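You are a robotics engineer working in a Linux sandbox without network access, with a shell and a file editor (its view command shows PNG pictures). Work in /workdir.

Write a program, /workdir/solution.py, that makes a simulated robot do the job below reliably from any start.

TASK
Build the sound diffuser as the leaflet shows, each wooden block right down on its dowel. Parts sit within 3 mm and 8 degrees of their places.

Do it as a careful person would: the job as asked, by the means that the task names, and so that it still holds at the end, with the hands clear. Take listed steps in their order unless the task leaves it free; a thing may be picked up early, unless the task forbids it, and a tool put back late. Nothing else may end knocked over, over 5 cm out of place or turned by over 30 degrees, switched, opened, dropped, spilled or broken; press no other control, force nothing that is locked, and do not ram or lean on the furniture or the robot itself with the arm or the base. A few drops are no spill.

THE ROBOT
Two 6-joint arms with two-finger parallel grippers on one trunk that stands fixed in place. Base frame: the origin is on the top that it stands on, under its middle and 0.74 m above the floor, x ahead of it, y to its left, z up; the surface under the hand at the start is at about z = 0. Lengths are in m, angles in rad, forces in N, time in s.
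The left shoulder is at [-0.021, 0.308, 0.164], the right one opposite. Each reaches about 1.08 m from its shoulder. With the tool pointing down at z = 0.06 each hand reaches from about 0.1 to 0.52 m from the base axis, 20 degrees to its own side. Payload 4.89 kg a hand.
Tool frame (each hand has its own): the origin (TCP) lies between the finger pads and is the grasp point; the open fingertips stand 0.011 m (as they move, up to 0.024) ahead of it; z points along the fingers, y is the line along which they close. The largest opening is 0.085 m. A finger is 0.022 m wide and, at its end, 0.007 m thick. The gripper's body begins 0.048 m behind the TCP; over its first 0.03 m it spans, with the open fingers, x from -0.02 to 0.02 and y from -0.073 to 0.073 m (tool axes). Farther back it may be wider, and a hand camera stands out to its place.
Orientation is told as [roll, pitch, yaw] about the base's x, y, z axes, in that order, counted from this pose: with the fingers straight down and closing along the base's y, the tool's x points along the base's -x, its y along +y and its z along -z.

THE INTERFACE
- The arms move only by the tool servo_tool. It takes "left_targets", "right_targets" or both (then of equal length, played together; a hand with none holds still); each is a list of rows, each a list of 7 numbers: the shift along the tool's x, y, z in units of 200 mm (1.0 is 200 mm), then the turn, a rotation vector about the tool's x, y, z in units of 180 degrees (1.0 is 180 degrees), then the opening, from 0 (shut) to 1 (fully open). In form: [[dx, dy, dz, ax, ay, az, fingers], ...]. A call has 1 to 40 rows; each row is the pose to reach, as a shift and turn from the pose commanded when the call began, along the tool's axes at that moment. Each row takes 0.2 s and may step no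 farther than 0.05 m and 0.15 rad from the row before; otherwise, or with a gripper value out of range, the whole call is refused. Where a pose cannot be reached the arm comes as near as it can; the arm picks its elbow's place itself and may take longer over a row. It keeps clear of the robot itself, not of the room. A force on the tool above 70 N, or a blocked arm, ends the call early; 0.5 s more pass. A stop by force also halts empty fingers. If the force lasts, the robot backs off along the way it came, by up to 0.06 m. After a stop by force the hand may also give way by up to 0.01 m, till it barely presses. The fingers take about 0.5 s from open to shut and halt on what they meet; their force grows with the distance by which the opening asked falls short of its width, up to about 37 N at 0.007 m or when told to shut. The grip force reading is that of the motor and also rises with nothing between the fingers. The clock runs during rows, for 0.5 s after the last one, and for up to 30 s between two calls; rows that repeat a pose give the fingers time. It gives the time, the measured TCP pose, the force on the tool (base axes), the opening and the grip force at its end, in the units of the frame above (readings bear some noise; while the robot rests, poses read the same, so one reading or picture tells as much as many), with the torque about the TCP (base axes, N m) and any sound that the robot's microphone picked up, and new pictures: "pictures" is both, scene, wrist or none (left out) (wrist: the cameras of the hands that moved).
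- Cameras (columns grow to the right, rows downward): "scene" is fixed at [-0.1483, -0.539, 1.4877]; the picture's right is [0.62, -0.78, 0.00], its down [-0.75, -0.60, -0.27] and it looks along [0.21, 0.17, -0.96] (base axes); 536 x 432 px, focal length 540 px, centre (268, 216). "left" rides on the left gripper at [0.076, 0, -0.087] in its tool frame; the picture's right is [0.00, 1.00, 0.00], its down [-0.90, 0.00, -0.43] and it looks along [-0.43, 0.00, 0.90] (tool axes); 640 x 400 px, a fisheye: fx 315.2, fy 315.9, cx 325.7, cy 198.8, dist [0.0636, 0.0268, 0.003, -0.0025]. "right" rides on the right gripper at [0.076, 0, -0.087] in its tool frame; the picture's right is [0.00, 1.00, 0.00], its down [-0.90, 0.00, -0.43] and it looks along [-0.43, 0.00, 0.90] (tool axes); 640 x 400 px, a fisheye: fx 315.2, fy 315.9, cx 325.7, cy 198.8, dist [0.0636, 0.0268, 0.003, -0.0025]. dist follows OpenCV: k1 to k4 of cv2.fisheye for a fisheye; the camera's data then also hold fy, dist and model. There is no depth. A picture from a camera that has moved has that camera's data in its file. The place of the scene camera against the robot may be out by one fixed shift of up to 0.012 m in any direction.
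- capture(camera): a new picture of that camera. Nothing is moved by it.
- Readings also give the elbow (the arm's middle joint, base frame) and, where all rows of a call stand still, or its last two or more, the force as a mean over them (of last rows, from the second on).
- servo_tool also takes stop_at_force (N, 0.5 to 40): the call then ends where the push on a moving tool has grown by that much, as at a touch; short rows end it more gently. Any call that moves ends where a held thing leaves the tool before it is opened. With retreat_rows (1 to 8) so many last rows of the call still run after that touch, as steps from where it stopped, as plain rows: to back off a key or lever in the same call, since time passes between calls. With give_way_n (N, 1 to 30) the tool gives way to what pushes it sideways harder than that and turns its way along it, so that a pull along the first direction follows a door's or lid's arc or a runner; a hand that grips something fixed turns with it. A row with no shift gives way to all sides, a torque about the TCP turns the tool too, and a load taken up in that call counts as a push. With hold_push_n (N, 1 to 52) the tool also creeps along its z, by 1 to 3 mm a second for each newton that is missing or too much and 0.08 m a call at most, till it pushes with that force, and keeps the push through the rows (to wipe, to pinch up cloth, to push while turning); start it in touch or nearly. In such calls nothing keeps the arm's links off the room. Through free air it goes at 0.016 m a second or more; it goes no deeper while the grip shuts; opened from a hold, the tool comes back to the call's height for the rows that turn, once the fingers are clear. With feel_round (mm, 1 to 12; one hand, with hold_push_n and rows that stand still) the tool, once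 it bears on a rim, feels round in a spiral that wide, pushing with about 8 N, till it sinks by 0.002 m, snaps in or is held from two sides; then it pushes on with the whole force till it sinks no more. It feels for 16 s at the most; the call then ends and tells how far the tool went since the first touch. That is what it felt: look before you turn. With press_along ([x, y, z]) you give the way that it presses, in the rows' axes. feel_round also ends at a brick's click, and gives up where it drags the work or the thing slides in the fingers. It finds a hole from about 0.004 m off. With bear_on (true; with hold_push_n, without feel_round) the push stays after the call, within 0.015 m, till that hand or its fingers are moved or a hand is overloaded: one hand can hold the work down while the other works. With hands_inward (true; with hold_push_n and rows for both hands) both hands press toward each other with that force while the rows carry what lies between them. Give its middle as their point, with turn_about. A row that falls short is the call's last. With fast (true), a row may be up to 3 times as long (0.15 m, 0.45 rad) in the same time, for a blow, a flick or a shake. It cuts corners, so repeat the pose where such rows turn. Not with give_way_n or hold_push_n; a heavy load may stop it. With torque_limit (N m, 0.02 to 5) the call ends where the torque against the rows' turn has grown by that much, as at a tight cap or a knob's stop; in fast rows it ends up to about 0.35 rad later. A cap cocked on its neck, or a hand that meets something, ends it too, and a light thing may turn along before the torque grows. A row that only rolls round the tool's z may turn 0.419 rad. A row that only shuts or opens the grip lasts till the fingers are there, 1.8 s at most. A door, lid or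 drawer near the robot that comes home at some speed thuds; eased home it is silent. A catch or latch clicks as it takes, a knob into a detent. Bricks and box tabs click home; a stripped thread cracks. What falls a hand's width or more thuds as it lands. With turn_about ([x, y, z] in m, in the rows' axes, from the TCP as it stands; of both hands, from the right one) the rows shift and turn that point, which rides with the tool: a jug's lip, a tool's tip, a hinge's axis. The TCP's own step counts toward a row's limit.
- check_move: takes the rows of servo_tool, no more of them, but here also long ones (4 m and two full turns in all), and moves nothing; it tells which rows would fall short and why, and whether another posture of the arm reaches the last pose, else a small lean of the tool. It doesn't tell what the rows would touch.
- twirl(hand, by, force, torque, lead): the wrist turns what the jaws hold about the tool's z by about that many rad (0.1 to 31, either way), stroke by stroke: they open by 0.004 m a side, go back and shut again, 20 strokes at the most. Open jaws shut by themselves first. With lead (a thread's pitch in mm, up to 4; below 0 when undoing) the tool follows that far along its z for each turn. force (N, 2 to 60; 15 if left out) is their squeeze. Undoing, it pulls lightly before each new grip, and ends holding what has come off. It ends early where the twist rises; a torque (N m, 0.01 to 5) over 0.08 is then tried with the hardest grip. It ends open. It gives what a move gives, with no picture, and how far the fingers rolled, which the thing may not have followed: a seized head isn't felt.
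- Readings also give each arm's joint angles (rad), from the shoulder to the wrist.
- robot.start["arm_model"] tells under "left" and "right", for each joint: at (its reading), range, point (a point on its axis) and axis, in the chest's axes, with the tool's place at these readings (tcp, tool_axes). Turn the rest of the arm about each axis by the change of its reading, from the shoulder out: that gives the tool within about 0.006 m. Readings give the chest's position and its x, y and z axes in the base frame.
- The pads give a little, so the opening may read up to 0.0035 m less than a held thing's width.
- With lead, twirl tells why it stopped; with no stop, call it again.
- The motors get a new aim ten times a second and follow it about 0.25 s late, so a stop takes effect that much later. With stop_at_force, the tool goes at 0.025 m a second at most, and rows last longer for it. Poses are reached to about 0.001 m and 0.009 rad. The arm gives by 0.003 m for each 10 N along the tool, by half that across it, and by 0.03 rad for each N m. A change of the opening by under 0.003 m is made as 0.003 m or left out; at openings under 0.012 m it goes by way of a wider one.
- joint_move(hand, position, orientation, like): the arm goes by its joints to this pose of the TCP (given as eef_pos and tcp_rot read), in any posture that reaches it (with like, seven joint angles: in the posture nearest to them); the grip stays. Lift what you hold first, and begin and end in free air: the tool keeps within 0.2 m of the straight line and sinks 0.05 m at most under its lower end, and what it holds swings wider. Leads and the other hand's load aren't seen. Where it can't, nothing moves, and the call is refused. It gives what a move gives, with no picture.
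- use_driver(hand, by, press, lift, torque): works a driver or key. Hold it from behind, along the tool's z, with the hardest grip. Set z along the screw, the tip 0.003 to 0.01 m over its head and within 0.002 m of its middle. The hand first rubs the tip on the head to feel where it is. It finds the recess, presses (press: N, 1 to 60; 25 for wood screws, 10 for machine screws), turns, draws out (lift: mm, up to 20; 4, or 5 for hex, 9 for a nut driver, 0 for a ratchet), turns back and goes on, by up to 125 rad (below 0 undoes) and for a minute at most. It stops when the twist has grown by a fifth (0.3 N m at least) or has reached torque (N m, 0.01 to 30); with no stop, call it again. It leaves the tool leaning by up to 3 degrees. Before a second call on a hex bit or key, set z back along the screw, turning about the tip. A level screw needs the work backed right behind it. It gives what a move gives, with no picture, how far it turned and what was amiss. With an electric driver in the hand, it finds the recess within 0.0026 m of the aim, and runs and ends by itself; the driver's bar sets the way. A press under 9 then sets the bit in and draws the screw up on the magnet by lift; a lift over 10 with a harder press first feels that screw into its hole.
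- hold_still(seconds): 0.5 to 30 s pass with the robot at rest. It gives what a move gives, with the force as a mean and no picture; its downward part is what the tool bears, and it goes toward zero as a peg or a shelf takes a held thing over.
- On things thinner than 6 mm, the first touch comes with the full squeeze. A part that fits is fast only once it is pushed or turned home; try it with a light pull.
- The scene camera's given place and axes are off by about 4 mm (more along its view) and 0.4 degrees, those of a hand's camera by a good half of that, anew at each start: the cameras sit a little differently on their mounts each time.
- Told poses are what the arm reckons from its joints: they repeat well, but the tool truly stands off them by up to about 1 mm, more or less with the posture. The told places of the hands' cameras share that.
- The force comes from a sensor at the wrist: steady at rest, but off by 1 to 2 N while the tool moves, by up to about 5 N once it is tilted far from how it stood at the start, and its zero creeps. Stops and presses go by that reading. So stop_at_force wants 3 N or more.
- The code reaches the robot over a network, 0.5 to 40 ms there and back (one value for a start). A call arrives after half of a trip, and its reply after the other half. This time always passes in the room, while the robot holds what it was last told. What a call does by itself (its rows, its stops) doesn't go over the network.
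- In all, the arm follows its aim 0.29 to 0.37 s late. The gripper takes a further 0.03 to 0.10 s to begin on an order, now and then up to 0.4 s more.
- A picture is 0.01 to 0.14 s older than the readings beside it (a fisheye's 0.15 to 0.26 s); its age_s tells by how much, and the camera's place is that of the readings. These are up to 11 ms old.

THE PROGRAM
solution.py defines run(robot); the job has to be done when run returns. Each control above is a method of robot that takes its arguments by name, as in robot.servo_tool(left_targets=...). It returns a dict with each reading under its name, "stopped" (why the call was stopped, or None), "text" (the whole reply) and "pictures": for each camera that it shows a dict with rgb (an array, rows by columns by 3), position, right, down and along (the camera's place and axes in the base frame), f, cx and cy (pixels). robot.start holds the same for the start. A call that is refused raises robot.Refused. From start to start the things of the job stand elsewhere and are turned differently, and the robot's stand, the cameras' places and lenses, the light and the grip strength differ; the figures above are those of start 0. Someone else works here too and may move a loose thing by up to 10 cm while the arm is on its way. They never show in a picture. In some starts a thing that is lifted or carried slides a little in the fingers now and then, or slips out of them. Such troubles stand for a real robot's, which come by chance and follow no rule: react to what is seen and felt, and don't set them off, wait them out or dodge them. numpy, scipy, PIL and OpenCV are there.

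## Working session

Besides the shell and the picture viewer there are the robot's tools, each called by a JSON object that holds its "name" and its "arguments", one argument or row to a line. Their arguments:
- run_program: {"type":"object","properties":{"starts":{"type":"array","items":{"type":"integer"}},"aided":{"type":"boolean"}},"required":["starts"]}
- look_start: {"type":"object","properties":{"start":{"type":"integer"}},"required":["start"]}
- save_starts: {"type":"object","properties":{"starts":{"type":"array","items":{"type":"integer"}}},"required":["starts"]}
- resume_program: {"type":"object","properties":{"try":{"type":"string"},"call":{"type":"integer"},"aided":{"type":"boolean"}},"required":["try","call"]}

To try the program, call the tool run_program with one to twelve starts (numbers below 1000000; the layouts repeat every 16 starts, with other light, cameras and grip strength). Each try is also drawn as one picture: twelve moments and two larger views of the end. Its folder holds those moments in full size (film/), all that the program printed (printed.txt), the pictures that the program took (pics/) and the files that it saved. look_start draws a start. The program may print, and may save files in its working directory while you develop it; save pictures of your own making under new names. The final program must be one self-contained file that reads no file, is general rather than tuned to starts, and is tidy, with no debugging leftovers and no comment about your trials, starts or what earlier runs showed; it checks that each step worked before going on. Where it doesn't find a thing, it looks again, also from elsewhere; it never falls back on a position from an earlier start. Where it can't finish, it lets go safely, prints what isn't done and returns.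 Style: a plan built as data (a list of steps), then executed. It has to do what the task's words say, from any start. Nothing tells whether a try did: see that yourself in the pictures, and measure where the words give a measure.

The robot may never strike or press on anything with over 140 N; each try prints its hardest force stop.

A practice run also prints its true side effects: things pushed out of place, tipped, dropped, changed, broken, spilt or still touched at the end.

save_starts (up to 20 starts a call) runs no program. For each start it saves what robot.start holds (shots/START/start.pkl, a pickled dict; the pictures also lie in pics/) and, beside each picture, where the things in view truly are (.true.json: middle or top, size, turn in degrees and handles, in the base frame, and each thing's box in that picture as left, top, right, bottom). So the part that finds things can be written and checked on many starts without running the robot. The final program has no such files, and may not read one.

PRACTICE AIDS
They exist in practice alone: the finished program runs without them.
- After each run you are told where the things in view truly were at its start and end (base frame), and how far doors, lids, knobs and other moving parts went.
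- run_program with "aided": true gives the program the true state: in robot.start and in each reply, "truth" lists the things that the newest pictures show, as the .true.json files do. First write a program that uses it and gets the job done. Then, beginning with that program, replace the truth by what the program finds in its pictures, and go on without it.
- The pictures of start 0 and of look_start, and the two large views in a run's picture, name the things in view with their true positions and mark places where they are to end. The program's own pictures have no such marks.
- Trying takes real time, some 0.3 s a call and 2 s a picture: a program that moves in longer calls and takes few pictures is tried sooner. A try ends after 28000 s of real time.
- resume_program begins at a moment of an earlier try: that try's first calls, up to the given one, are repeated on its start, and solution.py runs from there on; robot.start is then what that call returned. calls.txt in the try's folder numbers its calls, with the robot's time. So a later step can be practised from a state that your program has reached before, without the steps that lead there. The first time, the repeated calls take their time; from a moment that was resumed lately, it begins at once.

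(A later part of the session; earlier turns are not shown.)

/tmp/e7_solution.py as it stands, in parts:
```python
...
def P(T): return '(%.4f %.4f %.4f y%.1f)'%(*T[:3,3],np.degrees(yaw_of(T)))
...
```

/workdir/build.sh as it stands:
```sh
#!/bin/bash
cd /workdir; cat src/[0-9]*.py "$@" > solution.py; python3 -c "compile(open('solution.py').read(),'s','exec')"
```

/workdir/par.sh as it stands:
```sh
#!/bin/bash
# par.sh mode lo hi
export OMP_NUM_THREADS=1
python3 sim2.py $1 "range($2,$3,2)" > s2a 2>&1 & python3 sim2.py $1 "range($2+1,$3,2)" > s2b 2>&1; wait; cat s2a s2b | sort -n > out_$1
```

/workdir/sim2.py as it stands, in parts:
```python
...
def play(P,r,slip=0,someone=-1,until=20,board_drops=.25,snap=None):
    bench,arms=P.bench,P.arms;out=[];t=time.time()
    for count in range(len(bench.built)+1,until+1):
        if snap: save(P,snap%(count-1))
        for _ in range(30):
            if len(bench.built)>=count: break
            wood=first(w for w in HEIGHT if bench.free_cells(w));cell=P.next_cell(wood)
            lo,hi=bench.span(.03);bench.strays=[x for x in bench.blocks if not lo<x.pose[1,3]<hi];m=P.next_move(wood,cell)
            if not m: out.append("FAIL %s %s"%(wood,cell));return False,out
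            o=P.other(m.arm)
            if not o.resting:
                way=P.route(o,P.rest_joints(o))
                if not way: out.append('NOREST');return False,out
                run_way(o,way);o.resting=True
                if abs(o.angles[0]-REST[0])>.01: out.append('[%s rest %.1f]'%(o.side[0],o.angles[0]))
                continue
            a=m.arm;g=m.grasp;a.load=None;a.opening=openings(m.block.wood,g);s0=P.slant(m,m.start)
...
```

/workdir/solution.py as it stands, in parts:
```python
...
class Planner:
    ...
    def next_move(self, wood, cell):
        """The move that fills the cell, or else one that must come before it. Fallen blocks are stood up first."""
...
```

```bash
cd /workdir; head -30 dev.py | cut -c1-200; cp out_roll /tmp/out_roll_old; time ./par.sh roll 0 24; diff <(sed 's/ t [0-9]*$//' out_roll) <(sed 's/ t [0-9]*$//' /tmp/out_roll_old | head -24); wc -l out_roll /tmp/out_roll_old; tail -3 out_roll
```

```text
import glob,pickle,sys,time
for f in sorted(glob.glob('/workdir/src/[0-9]*.py')): exec(compile(open(f).read(),f,'exec'))
from PIL import Image, ImageDraw
np.set_printoptions(precision=4,suppress=True,linewidth=170)
def logs():
    out={}
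    for f in sorted(glob.glob('/workdir/runs/007_start*/log.pkl')):
        out[int(f.split('start')[1].split('/')[0])]=pickle.load(open(f,'rb'))
    return dict(sorted(out.items()))
class FakeRobot:
    def __init__(s,n): s.start=pickle.load(open(f'/workdir/shots/{n}/start.pkl','rb'))
ARMS={k:Arm(FakeRobot(0),k) for k in('left','right')}
def mkview(e,mount=np.eye(4),things=[]):
    a=ARMS[e['side']];o=ARMS['left' if e['side']=='right' else 'right']
    rods=a.posture(a.joints_for(e['tcp']))[1][:LINKS]+o.posture(np.array([-2.2,0,1.4,1.4,np.pi/2,-1.0]))[1]+TRUNK
    return View(e['pic'],mount,moved(e['tcp'],hand_boxes(e['width']))+[rod_box(*r) for r in rods],things)
def truth(log):
    T={}
    for e in log:
        for t in e['truth']: T[t['name'],tuple(t['centre'])]=t
    b=[t for t in T.values() if t['name']=='dowel board'][0]
    board=on_table(*b['centre'][:2],np.radians(b['yaw']))@pose((0,0.008,0))
    return board,[(t['name'].split()[0],on_table(*t['centre'][:2],np.radians(t['yaw']),HEIGHT[t['name'].split()[0]]/2)) for t in T.values() if t is not b]
def draw(view,items,scale=2,crop=None):
    im=Image.fromarray(view.rgb.astype('uint8')).resize((640*scale,400*scale),Image.BICUBIC);d=ImageDraw.Draw(im)
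    for pts,col in items:
        uv=pts if pts.shape[-1]==2 else view.project(pts)
        for u,v in ((uv.reshape(-1,2)+0.5)*scale-0.5): d.ellipse((u-0.8,v-0.8,u+0.8,v+0.8),fill=col)
    return im.crop([c*scale for c in crop]) if crop else im
def sheet(ims,cols,out='/workdir/v/a.png'):
20c20
< 19 L3 ok (p^ 0.42 -0.46) p>~ pL> p
---
> 19 L3 ok (p^ 0.42 -0.46) p>~ p> p
24c24
< 23 L7 BAD (m~ 0.11 -0.33) m t 4 LEFT
---
> 23 L7 BAD (m~ 0.11 -0.33) m t 5 LEFT
  24 out_roll
 200 /tmp/out_roll_old
 224 total
21 L5 ok (c~ 0.19 -0.54) c>~ c> c t 7
22 L6 ok (w~ 0.31 -0.42) w>~ w> w t 11
23 L7 BAD (m~ 0.11 -0.33) m t 4 LEFT
real	1m56.425s
user	3m39.697s
sys	0m3.869s
```

```bash
cd /workdir; mv src src_new; cp -r /tmp/src_pre_tidy src; OMP_NUM_THREADS=1 python3 sim2.py roll "[19]"; rm -r src; mv src_new src; OMP_NUM_THREADS=1 python3 sim2.py roll "[19]"; ./build.sh; rm -rf /tmp/src_r024; cp -r src /tmp/src_r024; md5sum solution.py
```

```text
19 L3 ok (p^ 0.42 -0.46) p>~ p> p t 8
19 L3 ok (p^ 0.42 -0.46) p>~ pL> p t 10
eb033b8b4d60f2b0b8e50854798245ea  solution.py
```

```bash
cd /workdir; cat > /tmp/t.py <<'E'
import sys
sys.argv=['x','roll','[19]']
s=open('sim2.py').read().replace("if not m: out.append","print(m.cost,m.arm.side,m.end[:3,3],m.end[:3,2]);\n            if not m: out.append") if 0 else open('sim2.py').read().replace(";m=P.next_move(wood,cell)",";m=P.next_move(wood,cell);print(repr(m.cost),m.arm.side,m.end[:3,3],m.end[:3,2])")
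exec(s)
E
OMP_NUM_THREADS=1 python3 /tmp/t.py; mv src src_new; cp -r /tmp/src_pre_tidy src; OMP_NUM_THREADS=1 python3 /tmp/t.py; rm -r src; mv src_new src; md5sum solution.py; diff -r src /tmp/src_r024
```

```text
np.float64(3.5317677738629984) right [ 0.1619 -0.1582  0.02  ] [-0.866 -0.5    0.   ]
np.float64(1.5311520183002534) left [ 0.1619 -0.1582  0.04  ] [0. 0. 1.]
np.float64(1.0311520183002534) left [ 0.1619 -0.1582  0.04  ] [0. 0. 1.]
np.float64(1.2024549639940996) right [ 0.3329 -0.4888  0.058 ] [0. 0. 1.]
np.float64(0.7024549639940996) right [ 0.3329 -0.4888  0.058 ] [0. 0. 1.]
19 L3 ok (p^ 0.42 -0.46) p>~ pL> p t 10
np.float64(3.531767773862998) right [0.2819 0.0218 0.02  ] [0.866 0.5   0.   ]
np.float64(1.7905079866361684) right [0.2819 0.0218 0.04  ] [0. 0. 1.]
np.float64(0.7024549639940995) right [ 0.3329 -0.4888  0.058 ] [0. 0. 1.]
19 L3 ok (p^ 0.42 -0.46) p>~ p> p t 8
eb033b8b4d60f2b0b8e50854798245ea  solution.py
```

{"name": "run_program", "arguments": {
  "starts": [92,93,94,95,96,97,98,99,100,101,102,103],
  "aided": false
}}

```text
start 92: the program ran to its end; ended at 1061 s after 457 calls; force stops 0; side effects: none; picture: runs/024_start92/film.png
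truly, at the start (base frame, m): dowel board middle [0.195, -0.218, 0.016], turned 105.0 degrees; padauk block middle [0.336, -0.679, 0.04], turned 30.0 degrees; maple block middle [0.216, -0.572, 0.015], turned -59.0 degrees; walnut block middle [0.434, -0.541, 0.053], turned -101.0 degrees; cherry block middle [0.114, -0.699, 0.028], turned 175.0 degrees; padauk block middle [0.3, -0.518, 0.04], turned -58.0 degrees; cherry block middle [0.218, -0.484, 0.028], turned 56.0 degrees; walnut block middle [0.444, -0.481, 0.053], turned -89.0 degrees; cherry block middle [0.394, 0.1, 0.028], turned -70.0 degrees; padauk block middle [0.371, -0.33, 0.04], turned -102.0 degrees; maple block middle [0.297, -0.447, 0.015], turned -91.0 degrees; walnut block middle [0.386, -0.409, 0.053], turned 2.0 degrees; maple block middle [0.142, 0.172, 0.015], turned -79.0 degrees; padauk block middle [0.309, 0.104, 0.04], turned 71.0 degrees; maple block middle [0.153, -0.011, 0.015], turned -104.0 degrees; walnut block middle [0.394, 0.01, 0.053], turned -106.0 degrees
truly, at the end (base frame, m): dowel board middle [0.195, -0.218, 0.016], turned 105.0 degrees; padauk block middle [0.336, -0.679, 0.04], turned 30.0 degrees; maple block middle [0.145, -0.145, 0.033], turned 15.0 degrees; walnut block middle [0.434, -0.541, 0.053], turned -101.0 degrees; cherry block middle [0.114, -0.699, 0.028], turned 175.0 degrees; padauk block middle [0.3, -0.518, 0.04], turned -58.0 degrees; cherry block middle [0.114, 0.143, 0.028], turned 121.0 degrees; walnut block middle [0.444, -0.481, 0.053], turned -89.0 degrees; cherry block middle [0.394, 0.1, 0.028], turned -70.0 degrees; padauk block middle [0.371, -0.33, 0.04], turned -102.0 degrees; maple block middle [0.417, -0.702, 0.02], turned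 36.0 degrees; walnut block middle [0.386, -0.409, 0.053], turned 2.0 degrees; maple block middle [0.197, -0.174, 0.033], turned -75.0 degrees; padauk block middle [0.309, 0.104, 0.04], turned 71.0 degrees; maple block middle [0.218, -0.255, 0.033], turned -74.0 degrees; walnut block middle [0.394, 0.01, 0.053], turned -106.0 degrees
the maple block cannot be taken as planned; trying anew
the maple block cannot be taken as planned; trying anew
the maple block cannot be taken as planned; trying anew
the maple block cannot be taken as planned; trying anew
the maple block cannot be taken as planned; trying anew
the maple block cannot be taken as planned; trying anew
the maple block cannot be taken as planned; trying anew
the maple block cannot be taken as planned; trying anew
the maple block cannot be taken as planned; trying anew
the maple block cannot be taken as planned; trying anew
the maple block cannot be taken as planned; trying anew
the maple block cannot be taken as planned; trying anew
the maple block cannot be taken as planned; trying anew
the maple block cannot be taken as planned; trying anew
the maple block cannot be taken as planned; trying anew
the maple block cannot be taken as planned; trying anew
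the maple block cannot be taken as planned; trying anew
the maple block cannot be taken as planned; trying anew
a pose is out of the right arm's reach; trying anew
the maple block cannot be taken as planned; trying anew
the maple block cannot be taken as planned; trying anew
the maple block cannot be taken as planned; trying anew
the maple block cannot be taken as planned; trying anew
the maple block cannot be taken as planned; trying anew
the maple block cannot be taken as planned; trying anew
the maple block cannot be taken as planned; trying anew
the maple block cannot be taken as planned; trying anew
Stopped: too many attempts. Not done: set maple block 5; set cherry block 1; set cherry block 2; set cherry block 3; set cherry block 4; set cherry block 5; set padauk block 1; set padauk block 2; set padauk block 3; set padauk block 4; set padauk block 5; set walnut block 1; set walnut block 2; set walnut block 3; set walnut block 4; set walnut block 5; look the diffuser over.
The diffuser is not finished.

start 93: the program ran to its end; ended at 1094 s after 416 calls; force stops 0; side effects: none; picture: runs/024_start93/film.png
truly, at the start (base frame, m): dowel board middle [0.318, -0.399, 0.016], turned -90.0 degrees; padauk block middle [0.416, -0.781, 0.04], turned 37.0 degrees; maple block middle [0.13, -0.684, 0.015], turned 83.0 degrees; walnut block middle [0.493, -0.701, 0.053], turned -80.0 degrees; cherry block middle [0.198, -0.882, 0.028], turned -94.0 degrees; padauk block middle [0.339, -0.715, 0.04], turned -72.0 degrees; cherry block middle [0.22, -0.673, 0.028], turned -96.0 degrees; walnut block middle [0.422, -0.694, 0.053], turned -96.0 degrees; cherry block middle [0.357, 0.01, 0.028], turned -21.0 degrees; padauk block middle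 [0.292, -0.603, 0.04], turned -148.0 degrees; maple block middle [0.153, -0.563, 0.015], turned -98.0 degrees; walnut block middle [0.382, -0.57, 0.053], turned -88.0 degrees; maple block middle [0.107, -0.099, 0.015], turned -127.0 degrees; padauk block middle [0.379, -0.088, 0.04], turned -104.0 degrees; maple block middle [0.214, -0.053, 0.015], turned -115.0 degrees; walnut block middle [0.391, -0.155, 0.053], turned -99.0 degrees
truly, at the end (base frame, m): dowel board middle [0.321, -0.396, 0.016], turned -93.0 degrees; padauk block middle [0.397, -0.316, 0.058], turned 87.0 degrees; maple block middle [0.395, -0.358, 0.033], turned 177.0 degrees; walnut block middle [0.352, -0.356, 0.071], turned -94.0 degrees; cherry block middle [0.39, -0.442, 0.046], turned -94.0 degrees; padauk block middle [0.387, -0.484, 0.058], turned 177.0 degrees; cherry block middle [0.355, -0.314, 0.046], turned 176.0 degrees; walnut block middle [0.392, -0.4, 0.071], turned -3.0 degrees; cherry block middle [0.35, -0.397, 0.046], turned -94.0 degrees; padauk block middle [0.348, -0.439, 0.058], turned 87.0 degrees; maple block middle [0.306, -0.437, 0.033], turned 87.0 degrees; walnut block middle [0.313, -0.311, 0.071], turned -94.0 degrees; maple block middle [0.345, -0.481, 0.033], turned 89.0 degrees; padauk block middle [0.308, -0.395, 0.058], turned 177.0 degrees; maple block middle [0.311, -0.353, 0.033], turned 87.0 degrees; walnut block middle [0.303, -0.479, 0.071], turned 176.0 degrees
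the maple block cannot be taken as planned; trying anew
The diffuser is built.

start 94: the program ran to its end; ended at 1307 s after 407 calls; force stops 0; side effects: df cherry1 on the floor; picture: runs/024_start94/film.png
truly, at the start (base frame, m): dowel board middle [0.288, -0.041, 0.016], turned -94.0 degrees; padauk block middle [0.342, -0.44, 0.04], turned -65.0 degrees; maple block middle [0.162, -0.266, 0.015], turned -81.0 degrees; walnut block middle [0.46, -0.33, 0.053], turned -84.0 degrees; cherry block middle [0.261, -0.456, 0.028], turned -23.0 degrees; padauk block middle [0.353, -0.316, 0.04], turned -81.0 degrees; cherry block middle [0.227, -0.274, 0.028], turned -92.0 degrees; walnut block middle [0.462, -0.201, 0.053], turned -74.0 degrees; cherry block middle [0.339, 0.4, 0.028], turned -72.0 degrees; padauk block middle [0.279, -0.21, 0.04], turned -91.0 degrees; maple block middle [0.221, -0.205, 0.015], turned -98.0 degrees; walnut block middle [0.356, -0.247, 0.053], turned -90.0 degrees; maple block middle [0.15, 0.279, 0.015], turned -54.0 degrees; padauk block middle [0.38, 0.33, 0.04], turned -88.0 degrees; maple block middle [0.273, 0.321, 0.015], turned -22.0 degrees; walnut block middle [0.385, 0.257, 0.053], turned -63.0 degrees
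truly, at the end (base frame, m): dowel board middle [0.291, -0.041, 0.016], turned -94.0 degrees; padauk block middle [0.342, -0.44, 0.04], turned -65.0 degrees; maple block middle [0.281, 0.002, 0.033], turned -4.0 degrees; walnut block middle [0.46, -0.33, 0.053], turned -84.0 degrees; cherry block middle [0.325, 0.041, 0.046], turned 86.0 degrees; padauk block middle [0.353, -0.316, 0.04], turned -81.0 degrees; walnut block middle [0.462, -0.201, 0.053], turned -74.0 degrees; cherry block middle [0.236, -0.037, 0.046], turned -95.0 degrees; padauk block middle [0.087, -0.184, 0.04], turned -90.0 degrees; maple block middle [0.314, -0.127, 0.033], turned 86.0 degrees; walnut block middle [0.356, -0.247, 0.053], turned -90.0 degrees; maple block middle [0.242, 0.047, 0.033], turned 176.0 degrees; padauk block middle [0.38, 0.33, 0.04], turned -88.0 degrees; maple block middle [0.275, -0.082, 0.033], turned 176.0 degrees; walnut block middle [0.385, 0.257, 0.053], turned -63.0 degrees; maple block middle [0.364, -0.004, 0.033], turned 176.0 degrees
the maple block cannot be taken as planned; trying anew
the cherry block cannot be taken as planned; trying anew
the cherry block slipped from the fingers; trying anew
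the fingers met something; trying anew
the cherry block slipped from the fingers; trying anew
the cherry block cannot be taken as planned; trying anew
Stopped: no block can be brought to the next dowel. Not done: set cherry block 5; set padauk block 1; set padauk block 2; set padauk block 3; set padauk block 4; set padauk block 5; set walnut block 1; set walnut block 2; set walnut block 3; set walnut block 4; set walnut block 5; look the diffuser over.
The diffuser is not finished.

start 95: the program ran to its end; ended at 1198 s after 481 calls; force stops 0; side effects: none; picture: runs/024_start95/film.png
truly, at the start (base frame, m): dowel board middle [0.297, -0.42, 0.016], turned -90.0 degrees; padauk block middle [0.347, -0.878, 0.04], turned -123.0 degrees; maple block middle [0.213, -0.77, 0.015], turned 81.0 degrees; walnut block middle [0.385, -0.768, 0.053], turned -125.0 degrees; cherry block middle [0.249, -0.849, 0.028], turned -33.0 degrees; padauk block middle [0.291, -0.642, 0.04], turned -64.0 degrees; cherry block middle [0.116, -0.607, 0.028], turned -108.0 degrees; walnut block middle [0.363, -0.69, 0.053], turned -81.0 degrees; cherry block middle [0.386, -0.051, 0.028], turned 29.0 degrees; padauk block middle [0.286, -0.57, 0.04], turned 0.0 degrees; maple block middle [0.217, -0.603, 0.015], turned 50.0 degrees; walnut block middle [0.4, -0.575, 0.053], turned 172.0 degrees; maple block middle [0.102, -0.065, 0.015], turned -90.0 degrees; padauk block middle [0.295, -0.049, 0.04], turned 65.0 degrees; maple block middle [0.217, -0.152, 0.015], turned -113.0 degrees; walnut block middle [0.428, -0.13, 0.053], turned -68.0 degrees
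truly, at the end (base frame, m): dowel board middle [0.295, -0.423, 0.016], turned -91.0 degrees; padauk block middle [0.365, -0.507, 0.058], turned 89.0 degrees; maple block middle [0.367, -0.382, 0.033], turned -90.0 degrees; walnut block middle [0.325, -0.381, 0.071], turned 89.0 degrees; cherry block middle [0.366, -0.466, 0.046], turned 0.0 degrees; padauk block middle [0.367, -0.34, 0.058], turned 0.0 degrees; cherry block middle [0.324, -0.423, 0.046], turned 0.0 degrees; walnut block middle [0.282, -0.506, 0.071], turned 179.0 degrees; cherry block middle [0.325, -0.339, 0.046], turned 179.0 degrees; padauk block middle [0.324, -0.465, 0.058], turned 179.0 degrees; maple block middle [0.242, -0.338, 0.033], turned 89.0 degrees; walnut block middle [0.366, -0.424, 0.071], turned 89.0 degrees; maple block middle [0.282, -0.465, 0.033], turned 0.0 degrees; padauk block middle [0.282, -0.423, 0.058], turned -1.0 degrees; maple block middle [0.324, -0.507, 0.033], turned -180.0 degrees; walnut block middle [0.24, -0.464, 0.071], turned 180.0 degrees
The diffuser is built.

start 96: the program ran to its end; ended at 1197 s after 450 calls; force stops 0; side effects: none; picture: runs/024_start96/film.png
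truly, at the start (base frame, m): dowel board middle [0.297, -0.32, 0.016], turned -90.0 degrees; padauk block middle [0.365, -0.75, 0.04], turned -115.0 degrees; maple block middle [0.275, -0.697, 0.015], turned 2.0 degrees; walnut block middle [0.419, -0.678, 0.053], turned -107.0 degrees; cherry block middle [0.188, -0.74, 0.028], turned 96.0 degrees; padauk block middle [0.299, -0.585, 0.04], turned -106.0 degrees; cherry block middle [0.189, -0.58, 0.028], turned -79.0 degrees; walnut block middle [0.397, -0.595, 0.053], turned -77.0 degrees; cherry block middle [0.308, 0.133, 0.028], turned 60.0 degrees; padauk block middle [0.331, -0.498, 0.04], turned -69.0 degrees; maple block middle [0.219, -0.489, 0.015], turned 132.0 degrees; walnut block middle [0.407, -0.525, 0.053], turned -95.0 degrees; maple block middle [0.103, 0.045, 0.015], turned 19.0 degrees; padauk block middle [0.303, 0.04, 0.04], turned 31.0 degrees; maple block middle [0.225, 0.006, 0.015], turned -66.0 degrees; walnut block middle [0.421, -0.065, 0.053], turned -95.0 degrees
truly, at the end (base frame, m): dowel board middle [0.294, -0.32, 0.016], turned -90.0 degrees; padauk block middle [0.365, -0.236, 0.058], turned 180.0 degrees; maple block middle [0.365, -0.278, 0.033], turned -91.0 degrees; walnut block middle [0.365, -0.32, 0.071], turned -90.0 degrees; cherry block middle [0.323, -0.236, 0.046], turned -1.0 degrees; padauk block middle [0.364, -0.404, 0.058], turned 0.0 degrees; cherry block middle [0.239, -0.319, 0.046], turned 89.0 degrees; walnut block middle [0.323, -0.278, 0.071], turned 180.0 degrees; cherry block middle [0.365, -0.362, 0.046], turned -90.0 degrees; padauk block middle [0.323, -0.362, 0.058], turned 179.0 degrees; maple block middle [0.281, -0.362, 0.033],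 turned -90.0 degrees; walnut block middle [0.281, -0.236, 0.071], turned 179.0 degrees; maple block middle [0.281, -0.278, 0.033], turned 89.0 degrees; padauk block middle [0.281, -0.32, 0.058], turned 0.0 degrees; maple block middle [0.239, -0.236, 0.033], turned 180.0 degrees; walnut block middle [0.28, -0.403, 0.071], turned 90.0 degrees
the cherry block cannot be taken as planned; trying anew
The diffuser is built.

start 97: the program ran to its end; ended at 1218 s after 468 calls; force stops 0; side effects: none; picture: runs/024_start97/film.png
truly, at the start (base frame, m): dowel board middle [0.265, -0.077, 0.016], turned -88.0 degrees; padauk block middle [0.375, -0.496, 0.04], turned -52.0 degrees; maple block middle [0.164, -0.319, 0.015], turned 117.0 degrees; walnut block middle [0.448, -0.381, 0.053], turned -97.0 degrees; cherry block middle [0.26, -0.586, 0.028], turned 76.0 degrees; padauk block middle [0.26, -0.307, 0.04], turned -92.0 degrees; cherry block middle [0.053, -0.304, 0.028], turned -101.0 degrees; walnut block middle [0.334, -0.341, 0.053], turned -91.0 degrees; cherry block middle [0.383, 0.324, 0.028], turned -123.0 degrees; padauk block middle [0.279, -0.232, 0.04], turned -84.0 degrees; maple block middle [0.111, -0.245, 0.015], turned -112.0 degrees; walnut block middle [0.376, -0.273, 0.053], turned -74.0 degrees; maple block middle [0.277, 0.343, 0.015], turned -65.0 degrees; padauk block middle [0.254, 0.257, 0.04], turned -83.0 degrees; maple block middle [0.047, 0.196, 0.015], turned -112.0 degrees; walnut block middle [0.354, 0.193, 0.053], turned -58.0 degrees
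truly, at the end (base frame, m): dowel board middle [0.267, -0.079, 0.016], turned -90.0 degrees; padauk block middle [0.211, -0.037, 0.058], turned -180.0 degrees; maple block middle [0.296, -0.163, 0.033], turned 1.0 degrees; walnut block middle [0.253, 0.005, 0.071], turned 90.0 degrees; cherry block middle [0.295, 0.005, 0.046], turned -90.0 degrees; padauk block middle [0.338, -0.163, 0.058], turned -180.0 degrees; cherry block middle [0.212, -0.08, 0.046], turned 91.0 degrees; walnut block middle [0.338, -0.079, 0.071], turned -90.0 degrees; cherry block middle [0.296, -0.079, 0.046], turned -89.0 degrees; padauk block middle [0.254, -0.08, 0.058], turned 180.0 degrees; maple block middle [0.254, -0.038, 0.033], turned 91.0 degrees; walnut block middle [0.212, -0.122, 0.071], turned 0.0 degrees; maple block middle [0.254, -0.122, 0.033], turned 91.0 degrees; padauk block middle [0.337, 0.005, 0.058], turned -89.0 degrees; maple block middle [0.337, -0.037, 0.033], turned 91.0 degrees; walnut block middle [0.295, -0.037, 0.071], turned -180.0 degrees
the cherry block cannot be taken as planned; trying anew
The diffuser is built.

start 98: the program ran to its end; ended at 1473 s after 553 calls; force stops 0; side effects: none; picture: runs/024_start98/film.png
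truly, at the start (base frame, m): dowel board middle [0.256, -0.305, 0.016], turned -93.0 degrees; padauk block middle [0.36, -0.74, 0.04], turned -179.0 degrees; maple block middle [0.192, -0.664, 0.015], turned -156.0 degrees; walnut block middle [0.482, -0.666, 0.053], turned -101.0 degrees; cherry block middle [0.151, -0.764, 0.028], turned 9.0 degrees; padauk block middle [0.283, -0.582, 0.04], turned -101.0 degrees; cherry block middle [0.118, -0.54, 0.028], turned -65.0 degrees; walnut block middle [0.416, -0.595, 0.053], turned -108.0 degrees; cherry block middle [0.291, 0.099, 0.028], turned 37.0 degrees; padauk block middle [0.28, -0.471, 0.04], turned 177.0 degrees; maple block middle [0.206, -0.509, 0.015], turned -100.0 degrees; walnut block middle [0.416, -0.46, 0.053], turned -121.0 degrees; maple block middle [0.201, 0.107, 0.015], turned -80.0 degrees; padauk block middle [0.394, 0.014, 0.04], turned -76.0 degrees; maple block middle [0.318, 0.025, 0.015], turned -89.0 degrees; walnut block middle [0.372, -0.057, 0.053], turned -56.0 degrees
truly, at the end (base frame, m): dowel board middle [0.258, -0.306, 0.016], turned -93.0 degrees; padauk block middle [0.333, -0.226, 0.058], turned -3.0 degrees; maple block middle [0.33, -0.268, 0.033], turned 87.0 degrees; walnut block middle [0.24, -0.389, 0.071], turned 87.0 degrees; cherry block middle [0.291, -0.224, 0.046], turned -93.0 degrees; padauk block middle [0.245, -0.306, 0.058], turned -3.0 degrees; cherry block middle [0.203, -0.303, 0.046], turned 87.0 degrees; walnut block middle [0.328, -0.31, 0.071], turned 177.0 degrees; cherry block middle [0.199, -0.387, 0.046], turned -93.0 degrees; padauk block middle [0.285, -0.35, 0.058], turned 87.0 degrees; maple block middle [0.243, -0.347, 0.033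], turned -93.0 degrees; walnut block middle [0.288, -0.265, 0.071], turned 87.0 degrees; maple block middle [0.207, -0.22, 0.033], turned 177.0 degrees; padauk block middle [0.324, -0.393, 0.058], turned -94.0 degrees; maple block middle [0.283, -0.392, 0.033], turned -94.0 degrees; walnut block middle [0.249, -0.221, 0.071], turned 177.0 degrees
the cherry block cannot be taken as planned; trying anew
the walnut block cannot be taken as planned; trying anew
The diffuser is built.

start 99: the program ran to its end; ended at 1392 s after 552 calls; force stops 0; side effects: none; picture: runs/024_start99/film.png
truly, at the start (base frame, m): dowel board middle [0.268, -0.4, 0.016], turned -93.0 degrees; padauk block middle [0.33, -0.878, 0.04], turned -88.0 degrees; maple block middle [0.042, -0.715, 0.015], turned -43.0 degrees; walnut block middle [0.276, -0.781, 0.053], turned -128.0 degrees; cherry block middle [0.092, -0.825, 0.028], turned 179.0 degrees; padauk block middle [0.297, -0.698, 0.04], turned -75.0 degrees; cherry block middle [0.178, -0.663, 0.028], turned -90.0 degrees; walnut block middle [0.372, -0.687, 0.053], turned -87.0 degrees; cherry block middle [0.41, 0.026, 0.028], turned -112.0 degrees; padauk block middle [0.245, -0.604, 0.04], turned -71.0 degrees; maple block middle [0.109, -0.532, 0.015], turned -22.0 degrees; walnut block middle [0.362, -0.577, 0.053], turned -97.0 degrees; maple block middle [0.181, 0.005, 0.015], turned -93.0 degrees; padauk block middle [0.413, -0.07, 0.04], turned 88.0 degrees; maple block middle [0.257, -0.123, 0.015], turned -102.0 degrees; walnut block middle [0.432, -0.168, 0.053], turned -78.0 degrees
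truly, at the end (base frame, m): dowel board middle [0.268, -0.4, 0.016], turned -93.0 degrees; padauk block middle [0.343, -0.319, 0.058], turned -93.0 degrees; maple block middle [0.341, -0.361, 0.033], turned 177.0 degrees; walnut block middle [0.339, -0.403, 0.071], turned -3.0 degrees; cherry block middle [0.213, -0.397, 0.046], turned -3.0 degrees; padauk block middle [0.335, -0.487, 0.058], turned -2.0 degrees; cherry block middle [0.337, -0.445, 0.046], turned 177.0 degrees; walnut block middle [0.211, -0.439, 0.071], turned 87.0 degrees; cherry block middle [0.301, -0.317, 0.046], turned 87.0 degrees; padauk block middle [0.295, -0.443, 0.058], turned 177.0 degrees; maple block middle [0.253, -0.441, 0.033], turned 87.0 degrees; walnut block middle [0.251, -0.483, 0.071], turned 87.0 degrees; maple block middle [0.293, -0.485, 0.033], turned -3.0 degrees; padauk block middle [0.255, -0.399, 0.058], turned -93.0 degrees; maple block middle [0.217, -0.313, 0.033], turned -93.0 degrees; walnut block middle [0.299, -0.359, 0.071], turned -93.0 degrees
the maple block cannot be taken as planned; trying anew
the padauk block slipped from the fingers; trying anew
the walnut block slipped from the fingers; trying anew
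a pose is out of the right arm's reach; trying anew
a pose is out of the right arm's reach; trying anew
a pose is out of the right arm's reach; trying anew
The diffuser is built.

start 100: the program ran to its end; ended at 1297 s after 488 calls; force stops 0; side effects: none; picture: runs/024_start100/film.png
truly, at the start (base frame, m): dowel board middle [0.32, -0.325, 0.016], turned -82.0 degrees; padauk block middle [0.335, -0.792, 0.04], turned 118.0 degrees; maple block middle [0.053, -0.677, 0.015], turned 130.0 degrees; walnut block middle [0.408, -0.665, 0.053], turned -149.0 degrees; cherry block middle [0.226, -0.762, 0.028], turned 81.0 degrees; padauk block middle [0.341, -0.596, 0.04], turned -86.0 degrees; cherry block middle [0.152, -0.592, 0.028], turned -116.0 degrees; walnut block middle [0.487, -0.572, 0.053], turned -78.0 degrees; cherry block middle [0.344, 0.12, 0.028], turned -97.0 degrees; padauk block middle [0.252, -0.493, 0.04], turned -81.0 degrees; maple block middle [0.249, -0.561, 0.015], turned -108.0 degrees; walnut block middle [0.418, -0.497, 0.053], turned -107.0 degrees; maple block middle [0.199, 0.104, 0.015], turned -28.0 degrees; padauk block middle [0.329, 0.036, 0.04], turned -93.0 degrees; maple block middle [0.191, -0.018, 0.015], turned -118.0 degrees; walnut block middle [0.39, -0.028, 0.053], turned -63.0 degrees
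truly, at the end (base frame, m): dowel board middle [0.318, -0.321, 0.016], turned -83.0 degrees; padauk block middle [0.379, -0.229, 0.058], turned 7.0 degrees; maple block middle [0.383, -0.271, 0.033], turned 98.0 degrees; walnut block middle [0.389, -0.313, 0.071], turned -173.0 degrees; cherry block middle [0.394, -0.354, 0.046], turned 6.0 degrees; padauk block middle [0.399, -0.396, 0.058], turned -173.0 degrees; cherry block middle [0.337, -0.234, 0.046], turned 7.0 degrees; walnut block middle [0.315, -0.406, 0.071], turned -83.0 degrees; cherry block middle [0.347, -0.318, 0.046], turned -173.0 degrees; padauk block middle [0.352, -0.36, 0.058], turned 97.0 degrees; maple block middle [0.357, -0.401, 0.033], turned 97.0 degrees; walnut block middle [0.342, -0.276, 0.071], turned 97.0 degrees; maple block middle [0.311, -0.365, 0.033], turned -173.0 degrees; padauk block middle [0.305, -0.323, 0.058], turned -83.0 degrees; maple block middle [0.254, -0.245, 0.033], turned 97.0 degrees; walnut block middle [0.295, -0.239, 0.071], turned -173.0 degrees
the left arm was held up on its way; trying anew
the walnut block slipped from the fingers; trying anew
the walnut block slipped from the fingers; trying anew
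The diffuser is built.

start 101: the program ran to its end; ended at 1234 s after 484 calls; force stops 0; side effects: none; picture: runs/024_start101/film.png
truly, at the start (base frame, m): dowel board middle [0.305, -0.428, 0.016], turned 101.0 degrees; padauk block middle [0.289, -0.837, 0.04], turned -122.0 degrees; maple block middle [0.193, -0.713, 0.015], turned -123.0 degrees; walnut block middle [0.482, -0.658, 0.053], turned -116.0 degrees; cherry block middle [0.09, -0.737, 0.028], turned 87.0 degrees; padauk block middle [0.286, -0.674, 0.04], turned -92.0 degrees; cherry block middle [0.123, -0.583, 0.028], turned -99.0 degrees; walnut block middle [0.361, -0.68, 0.053], turned -76.0 degrees; cherry block middle [0.325, 0.031, 0.028], turned -161.0 degrees; padauk block middle [0.296, -0.618, 0.04], turned -91.0 degrees; maple block middle [0.214, -0.604, 0.015], turned -82.0 degrees; walnut block middle [0.371, -0.601, 0.053], turned -61.0 degrees; maple block middle [0.087, -0.092, 0.015], turned 19.0 degrees; padauk block middle [0.336, -0.08, 0.04], turned -105.0 degrees; maple block middle [0.182, -0.082, 0.015], turned -124.0 degrees; walnut block middle [0.383, -0.164, 0.053], turned -110.0 degrees
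truly, at the end (base frame, m): dowel board middle [0.305, -0.429, 0.016], turned 101.0 degrees; padauk block middle [0.367, -0.46, 0.058], turned -169.0 degrees; maple block middle [0.375, -0.501, 0.033], turned 101.0 degrees; walnut block middle [0.284, -0.476, 0.071], turned 100.0 degrees; cherry block middle [0.359, -0.418, 0.046], turned -79.0 degrees; padauk block middle [0.269, -0.394, 0.058], turned 10.0 degrees; cherry block middle [0.344, -0.336, 0.046], turned -79.0 degrees; walnut block middle [0.236, -0.442, 0.071], turned 10.0 degrees; cherry block middle [0.293, -0.517, 0.046], turned -79.0 degrees; padauk block middle [0.251, -0.525, 0.058], turned 11.0 degrees; maple block middle [0.31, -0.385, 0.033], turned -169.0 degrees; walnut block middle [0.334, -0.509, 0.071], turned 101.0 degrees; maple block middle [0.243, -0.484, 0.033], turned 11.0 degrees; padauk block middle [0.318, -0.426, 0.058], turned 10.0 degrees; maple block middle [0.326, -0.468, 0.033], turned -79.0 degrees; walnut block middle [0.351, -0.377, 0.071], turned 10.0 degrees
the maple block cannot be taken as planned; trying anew
a pose is out of the right arm's reach; trying anew
The diffuser is built.

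start 102: the program ran to its end; ended at 1118 s after 462 calls; force stops 0; side effects: none; picture: runs/024_start102/film.png
truly, at the start (base frame, m): dowel board middle [0.254, -0.064, 0.016], turned -86.0 degrees; padauk block middle [0.319, -0.436, 0.04], turned -22.0 degrees; maple block middle [0.199, -0.431, 0.015], turned -79.0 degrees; walnut block middle [0.426, -0.422, 0.053], turned -109.0 degrees; cherry block middle [0.283, -0.548, 0.028], turned -23.0 degrees; padauk block middle [0.37, -0.349, 0.04], turned -172.0 degrees; walnut block middle [0.464, -0.325, 0.053], turned -113.0 degrees; cherry block middle [0.307, 0.352, 0.028], turned -72.0 degrees; padauk block middle [0.289, -0.276, 0.04], turned -147.0 degrees; walnut block middle [0.373, -0.228, 0.053], turned -92.0 degrees; maple block middle [0.113, 0.275, 0.015], turned -73.0 degrees; padauk block middle [0.368, 0.198, 0.04], turned -116.0 degrees; maple block middle [0.267, 0.27, 0.015], turned 163.0 degrees; walnut block middle [0.436, 0.217, 0.053], turned -81.0 degrees; maple block middle [0.215, 0.121, 0.015], turned -76.0 degrees; padauk block middle [0.288, 0.105, 0.04], turned -107.0 degrees
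truly, at the end (base frame, m): dowel board middle [0.253, -0.064, 0.016], turned -86.0 degrees; padauk block middle [0.318, 0.025, 0.058], turned -85.0 degrees; maple block middle [0.289, -0.146, 0.033], turned 4.0 degrees; walnut block middle [0.279, -0.019, 0.071], turned 94.0 degrees; cherry block middle [0.276, 0.022, 0.046], turned -176.0 degrees; padauk block middle [0.196, -0.026, 0.058], turned -86.0 degrees; cherry block middle [0.205, -0.152, 0.046], turned -86.0 degrees; walnut block middle [0.324, -0.059, 0.071], turned -176.0 degrees; cherry block middle [0.282, -0.061, 0.046], turned 94.0 degrees; padauk block middle [0.24, -0.065, 0.058], turned -175.0 degrees; maple block middle [0.244, -0.107, 0.033], turned -86.0 degrees; walnut block middle [0.247, -0.148, 0.071], turned 94.0 degrees; maple block middle [0.192, 0.016, 0.033], turned 94.0 degrees; padauk block middle [0.33, -0.142, 0.058], turned -85.0 degrees; maple block middle [0.321, -0.017, 0.033], turned 5.0 degrees; walnut block middle [0.234, 0.019, 0.071], turned -176.0 degrees
the maple block cannot be taken as planned; trying anew
a pose is out of the right arm's reach; trying anew
a pose is out of the right arm's reach; trying anew
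The diffuser is built.

start 103: the program ran to its end; ended at 1352 s after 515 calls; force stops 0; side effects: none; picture: runs/024_start103/film.png
truly, at the start (base frame, m): dowel board middle [0.3, -0.198, 0.016], turned -87.0 degrees; padauk block middle [0.389, -0.65, 0.04], turned 163.0 degrees; maple block middle [0.377, -0.568, 0.015], turned -51.0 degrees; walnut block middle [0.445, -0.49, 0.053], turned -80.0 degrees; cherry block middle [0.218, -0.667, 0.028], turned -4.0 degrees; padauk block middle [0.317, -0.451, 0.04], turned 165.0 degrees; cherry block middle [0.201, -0.485, 0.028], turned -124.0 degrees; walnut block middle [0.471, -0.384, 0.053], turned -104.0 degrees; cherry block middle [0.339, 0.176, 0.028], turned 43.0 degrees; padauk block middle [0.32, -0.36, 0.04], turned 58.0 degrees; maple block middle [0.205, -0.371, 0.015], turned -65.0 degrees; walnut block middle [0.389, -0.409, 0.053], turned -92.0 degrees; maple block middle [0.113, 0.176, 0.015], turned 100.0 degrees; padauk block middle [0.441, 0.164, 0.04], turned 99.0 degrees; maple block middle [0.222, 0.134, 0.015], turned 114.0 degrees; walnut block middle [0.379, 0.041, 0.053], turned -75.0 degrees
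truly, at the end (base frame, m): dowel board middle [0.302, -0.197, 0.016], turned -89.0 degrees; padauk block middle [0.371, -0.111, 0.058], turned 92.0 degrees; maple block middle [0.372, -0.153, 0.033], turned -88.0 degrees; walnut block middle [0.373, -0.195, 0.071], turned 1.0 degrees; cherry block middle [0.329, -0.112, 0.046], turned 1.0 degrees; padauk block middle [0.332, -0.238, 0.058], turned 1.0 degrees; cherry block middle [0.331, -0.196, 0.046], turned 91.0 degrees; walnut block middle [0.291, -0.281, 0.071], turned 2.0 degrees; cherry block middle [0.374, -0.237, 0.046], turned 91.0 degrees; padauk block middle [0.289, -0.197, 0.058], turned -88.0 degrees; maple block middle [0.29, -0.239, 0.033], turned 1.0 degrees; walnut block middle [0.33, -0.154, 0.071], turned -178.0 degrees; maple block middle [0.245, -0.114, 0.033], turned -88.0 degrees; padauk block middle [0.375, -0.279, 0.058], turned 2.0 degrees; maple block middle [0.288, -0.155, 0.033], turned 2.0 degrees; walnut block middle [0.287, -0.113, 0.071], turned -88.0 degrees
the cherry block slipped from the fingers; trying anew
the cherry block cannot be taken as planned; trying anew
the cherry block slipped from the fingers; trying anew
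the walnut block slipped from the fingers; trying anew
the walnut block slipped from the fingers; trying anew
The diffuser is built.
```

View /workdir/runs/024_start92/film.png

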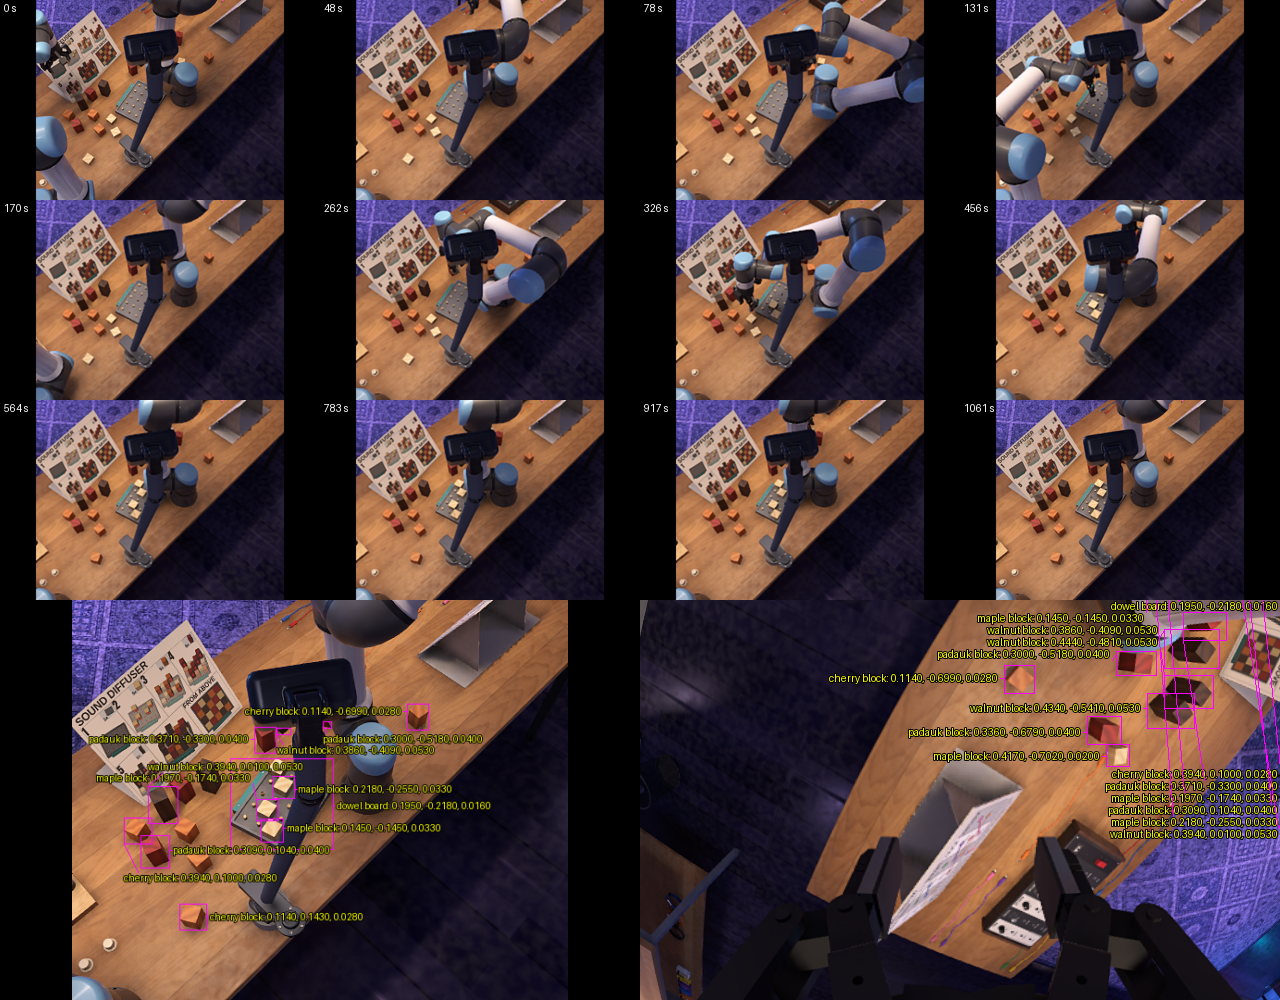

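View /workdir/runs/024_start94/film.png

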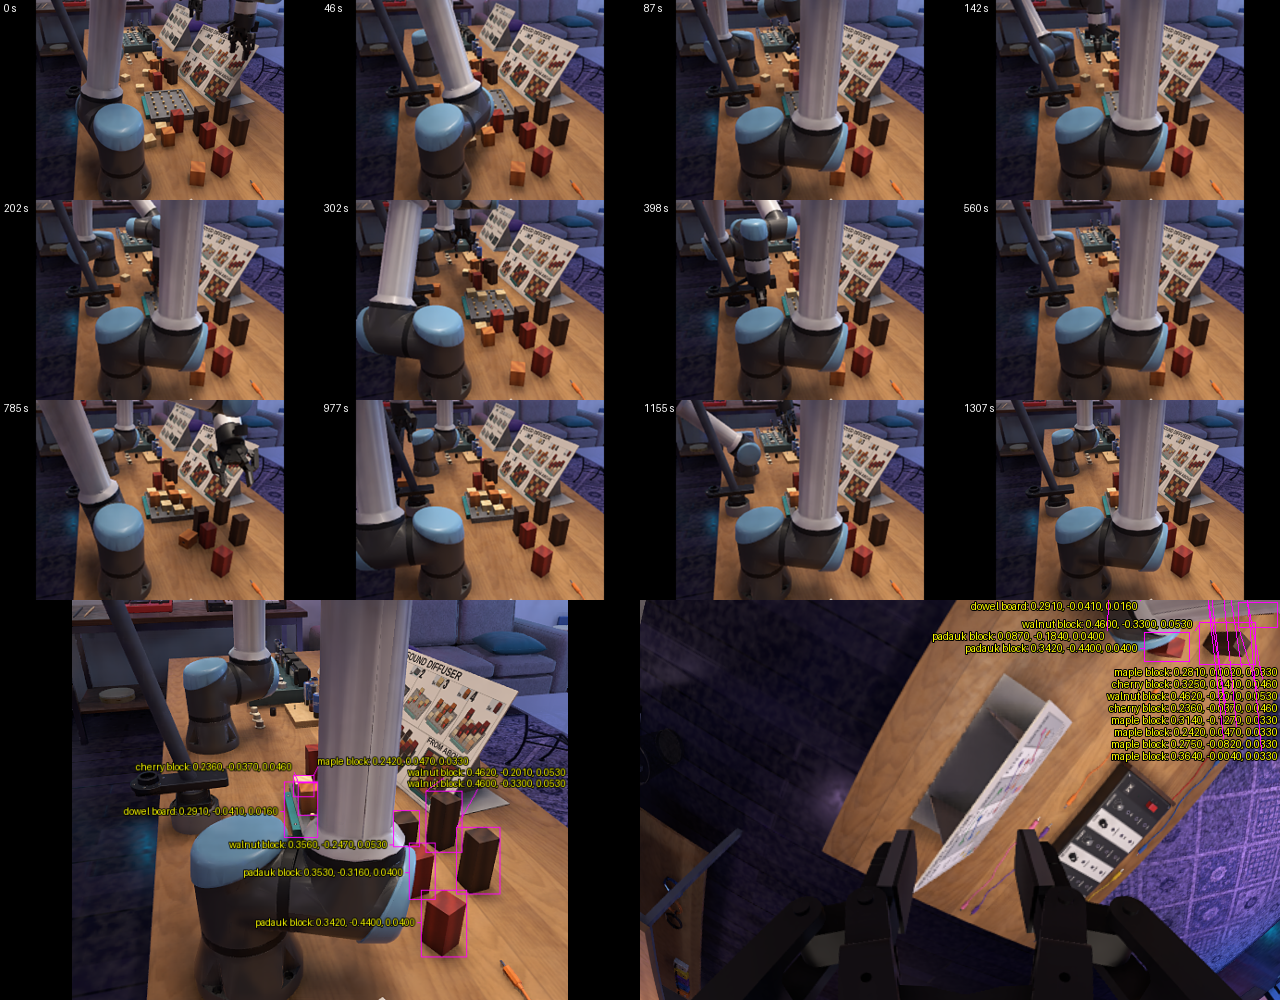

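```bash
cd /workdir; ls runs/024_start92 | head; ls runs/024_start92/pics | wc -l; head -5 runs/024_start92/calls.txt | cut -c1-200; ./build.sh src/dbg.py
```

```text
calls.txt
film
film.png
pics
printed.txt
solution.py
276
1 1.4 s servo_tool
2 2.9 s servo_tool
3 6.3 s servo_tool
4 9.3 s servo_tool
5 10.3 s servo_tool
```

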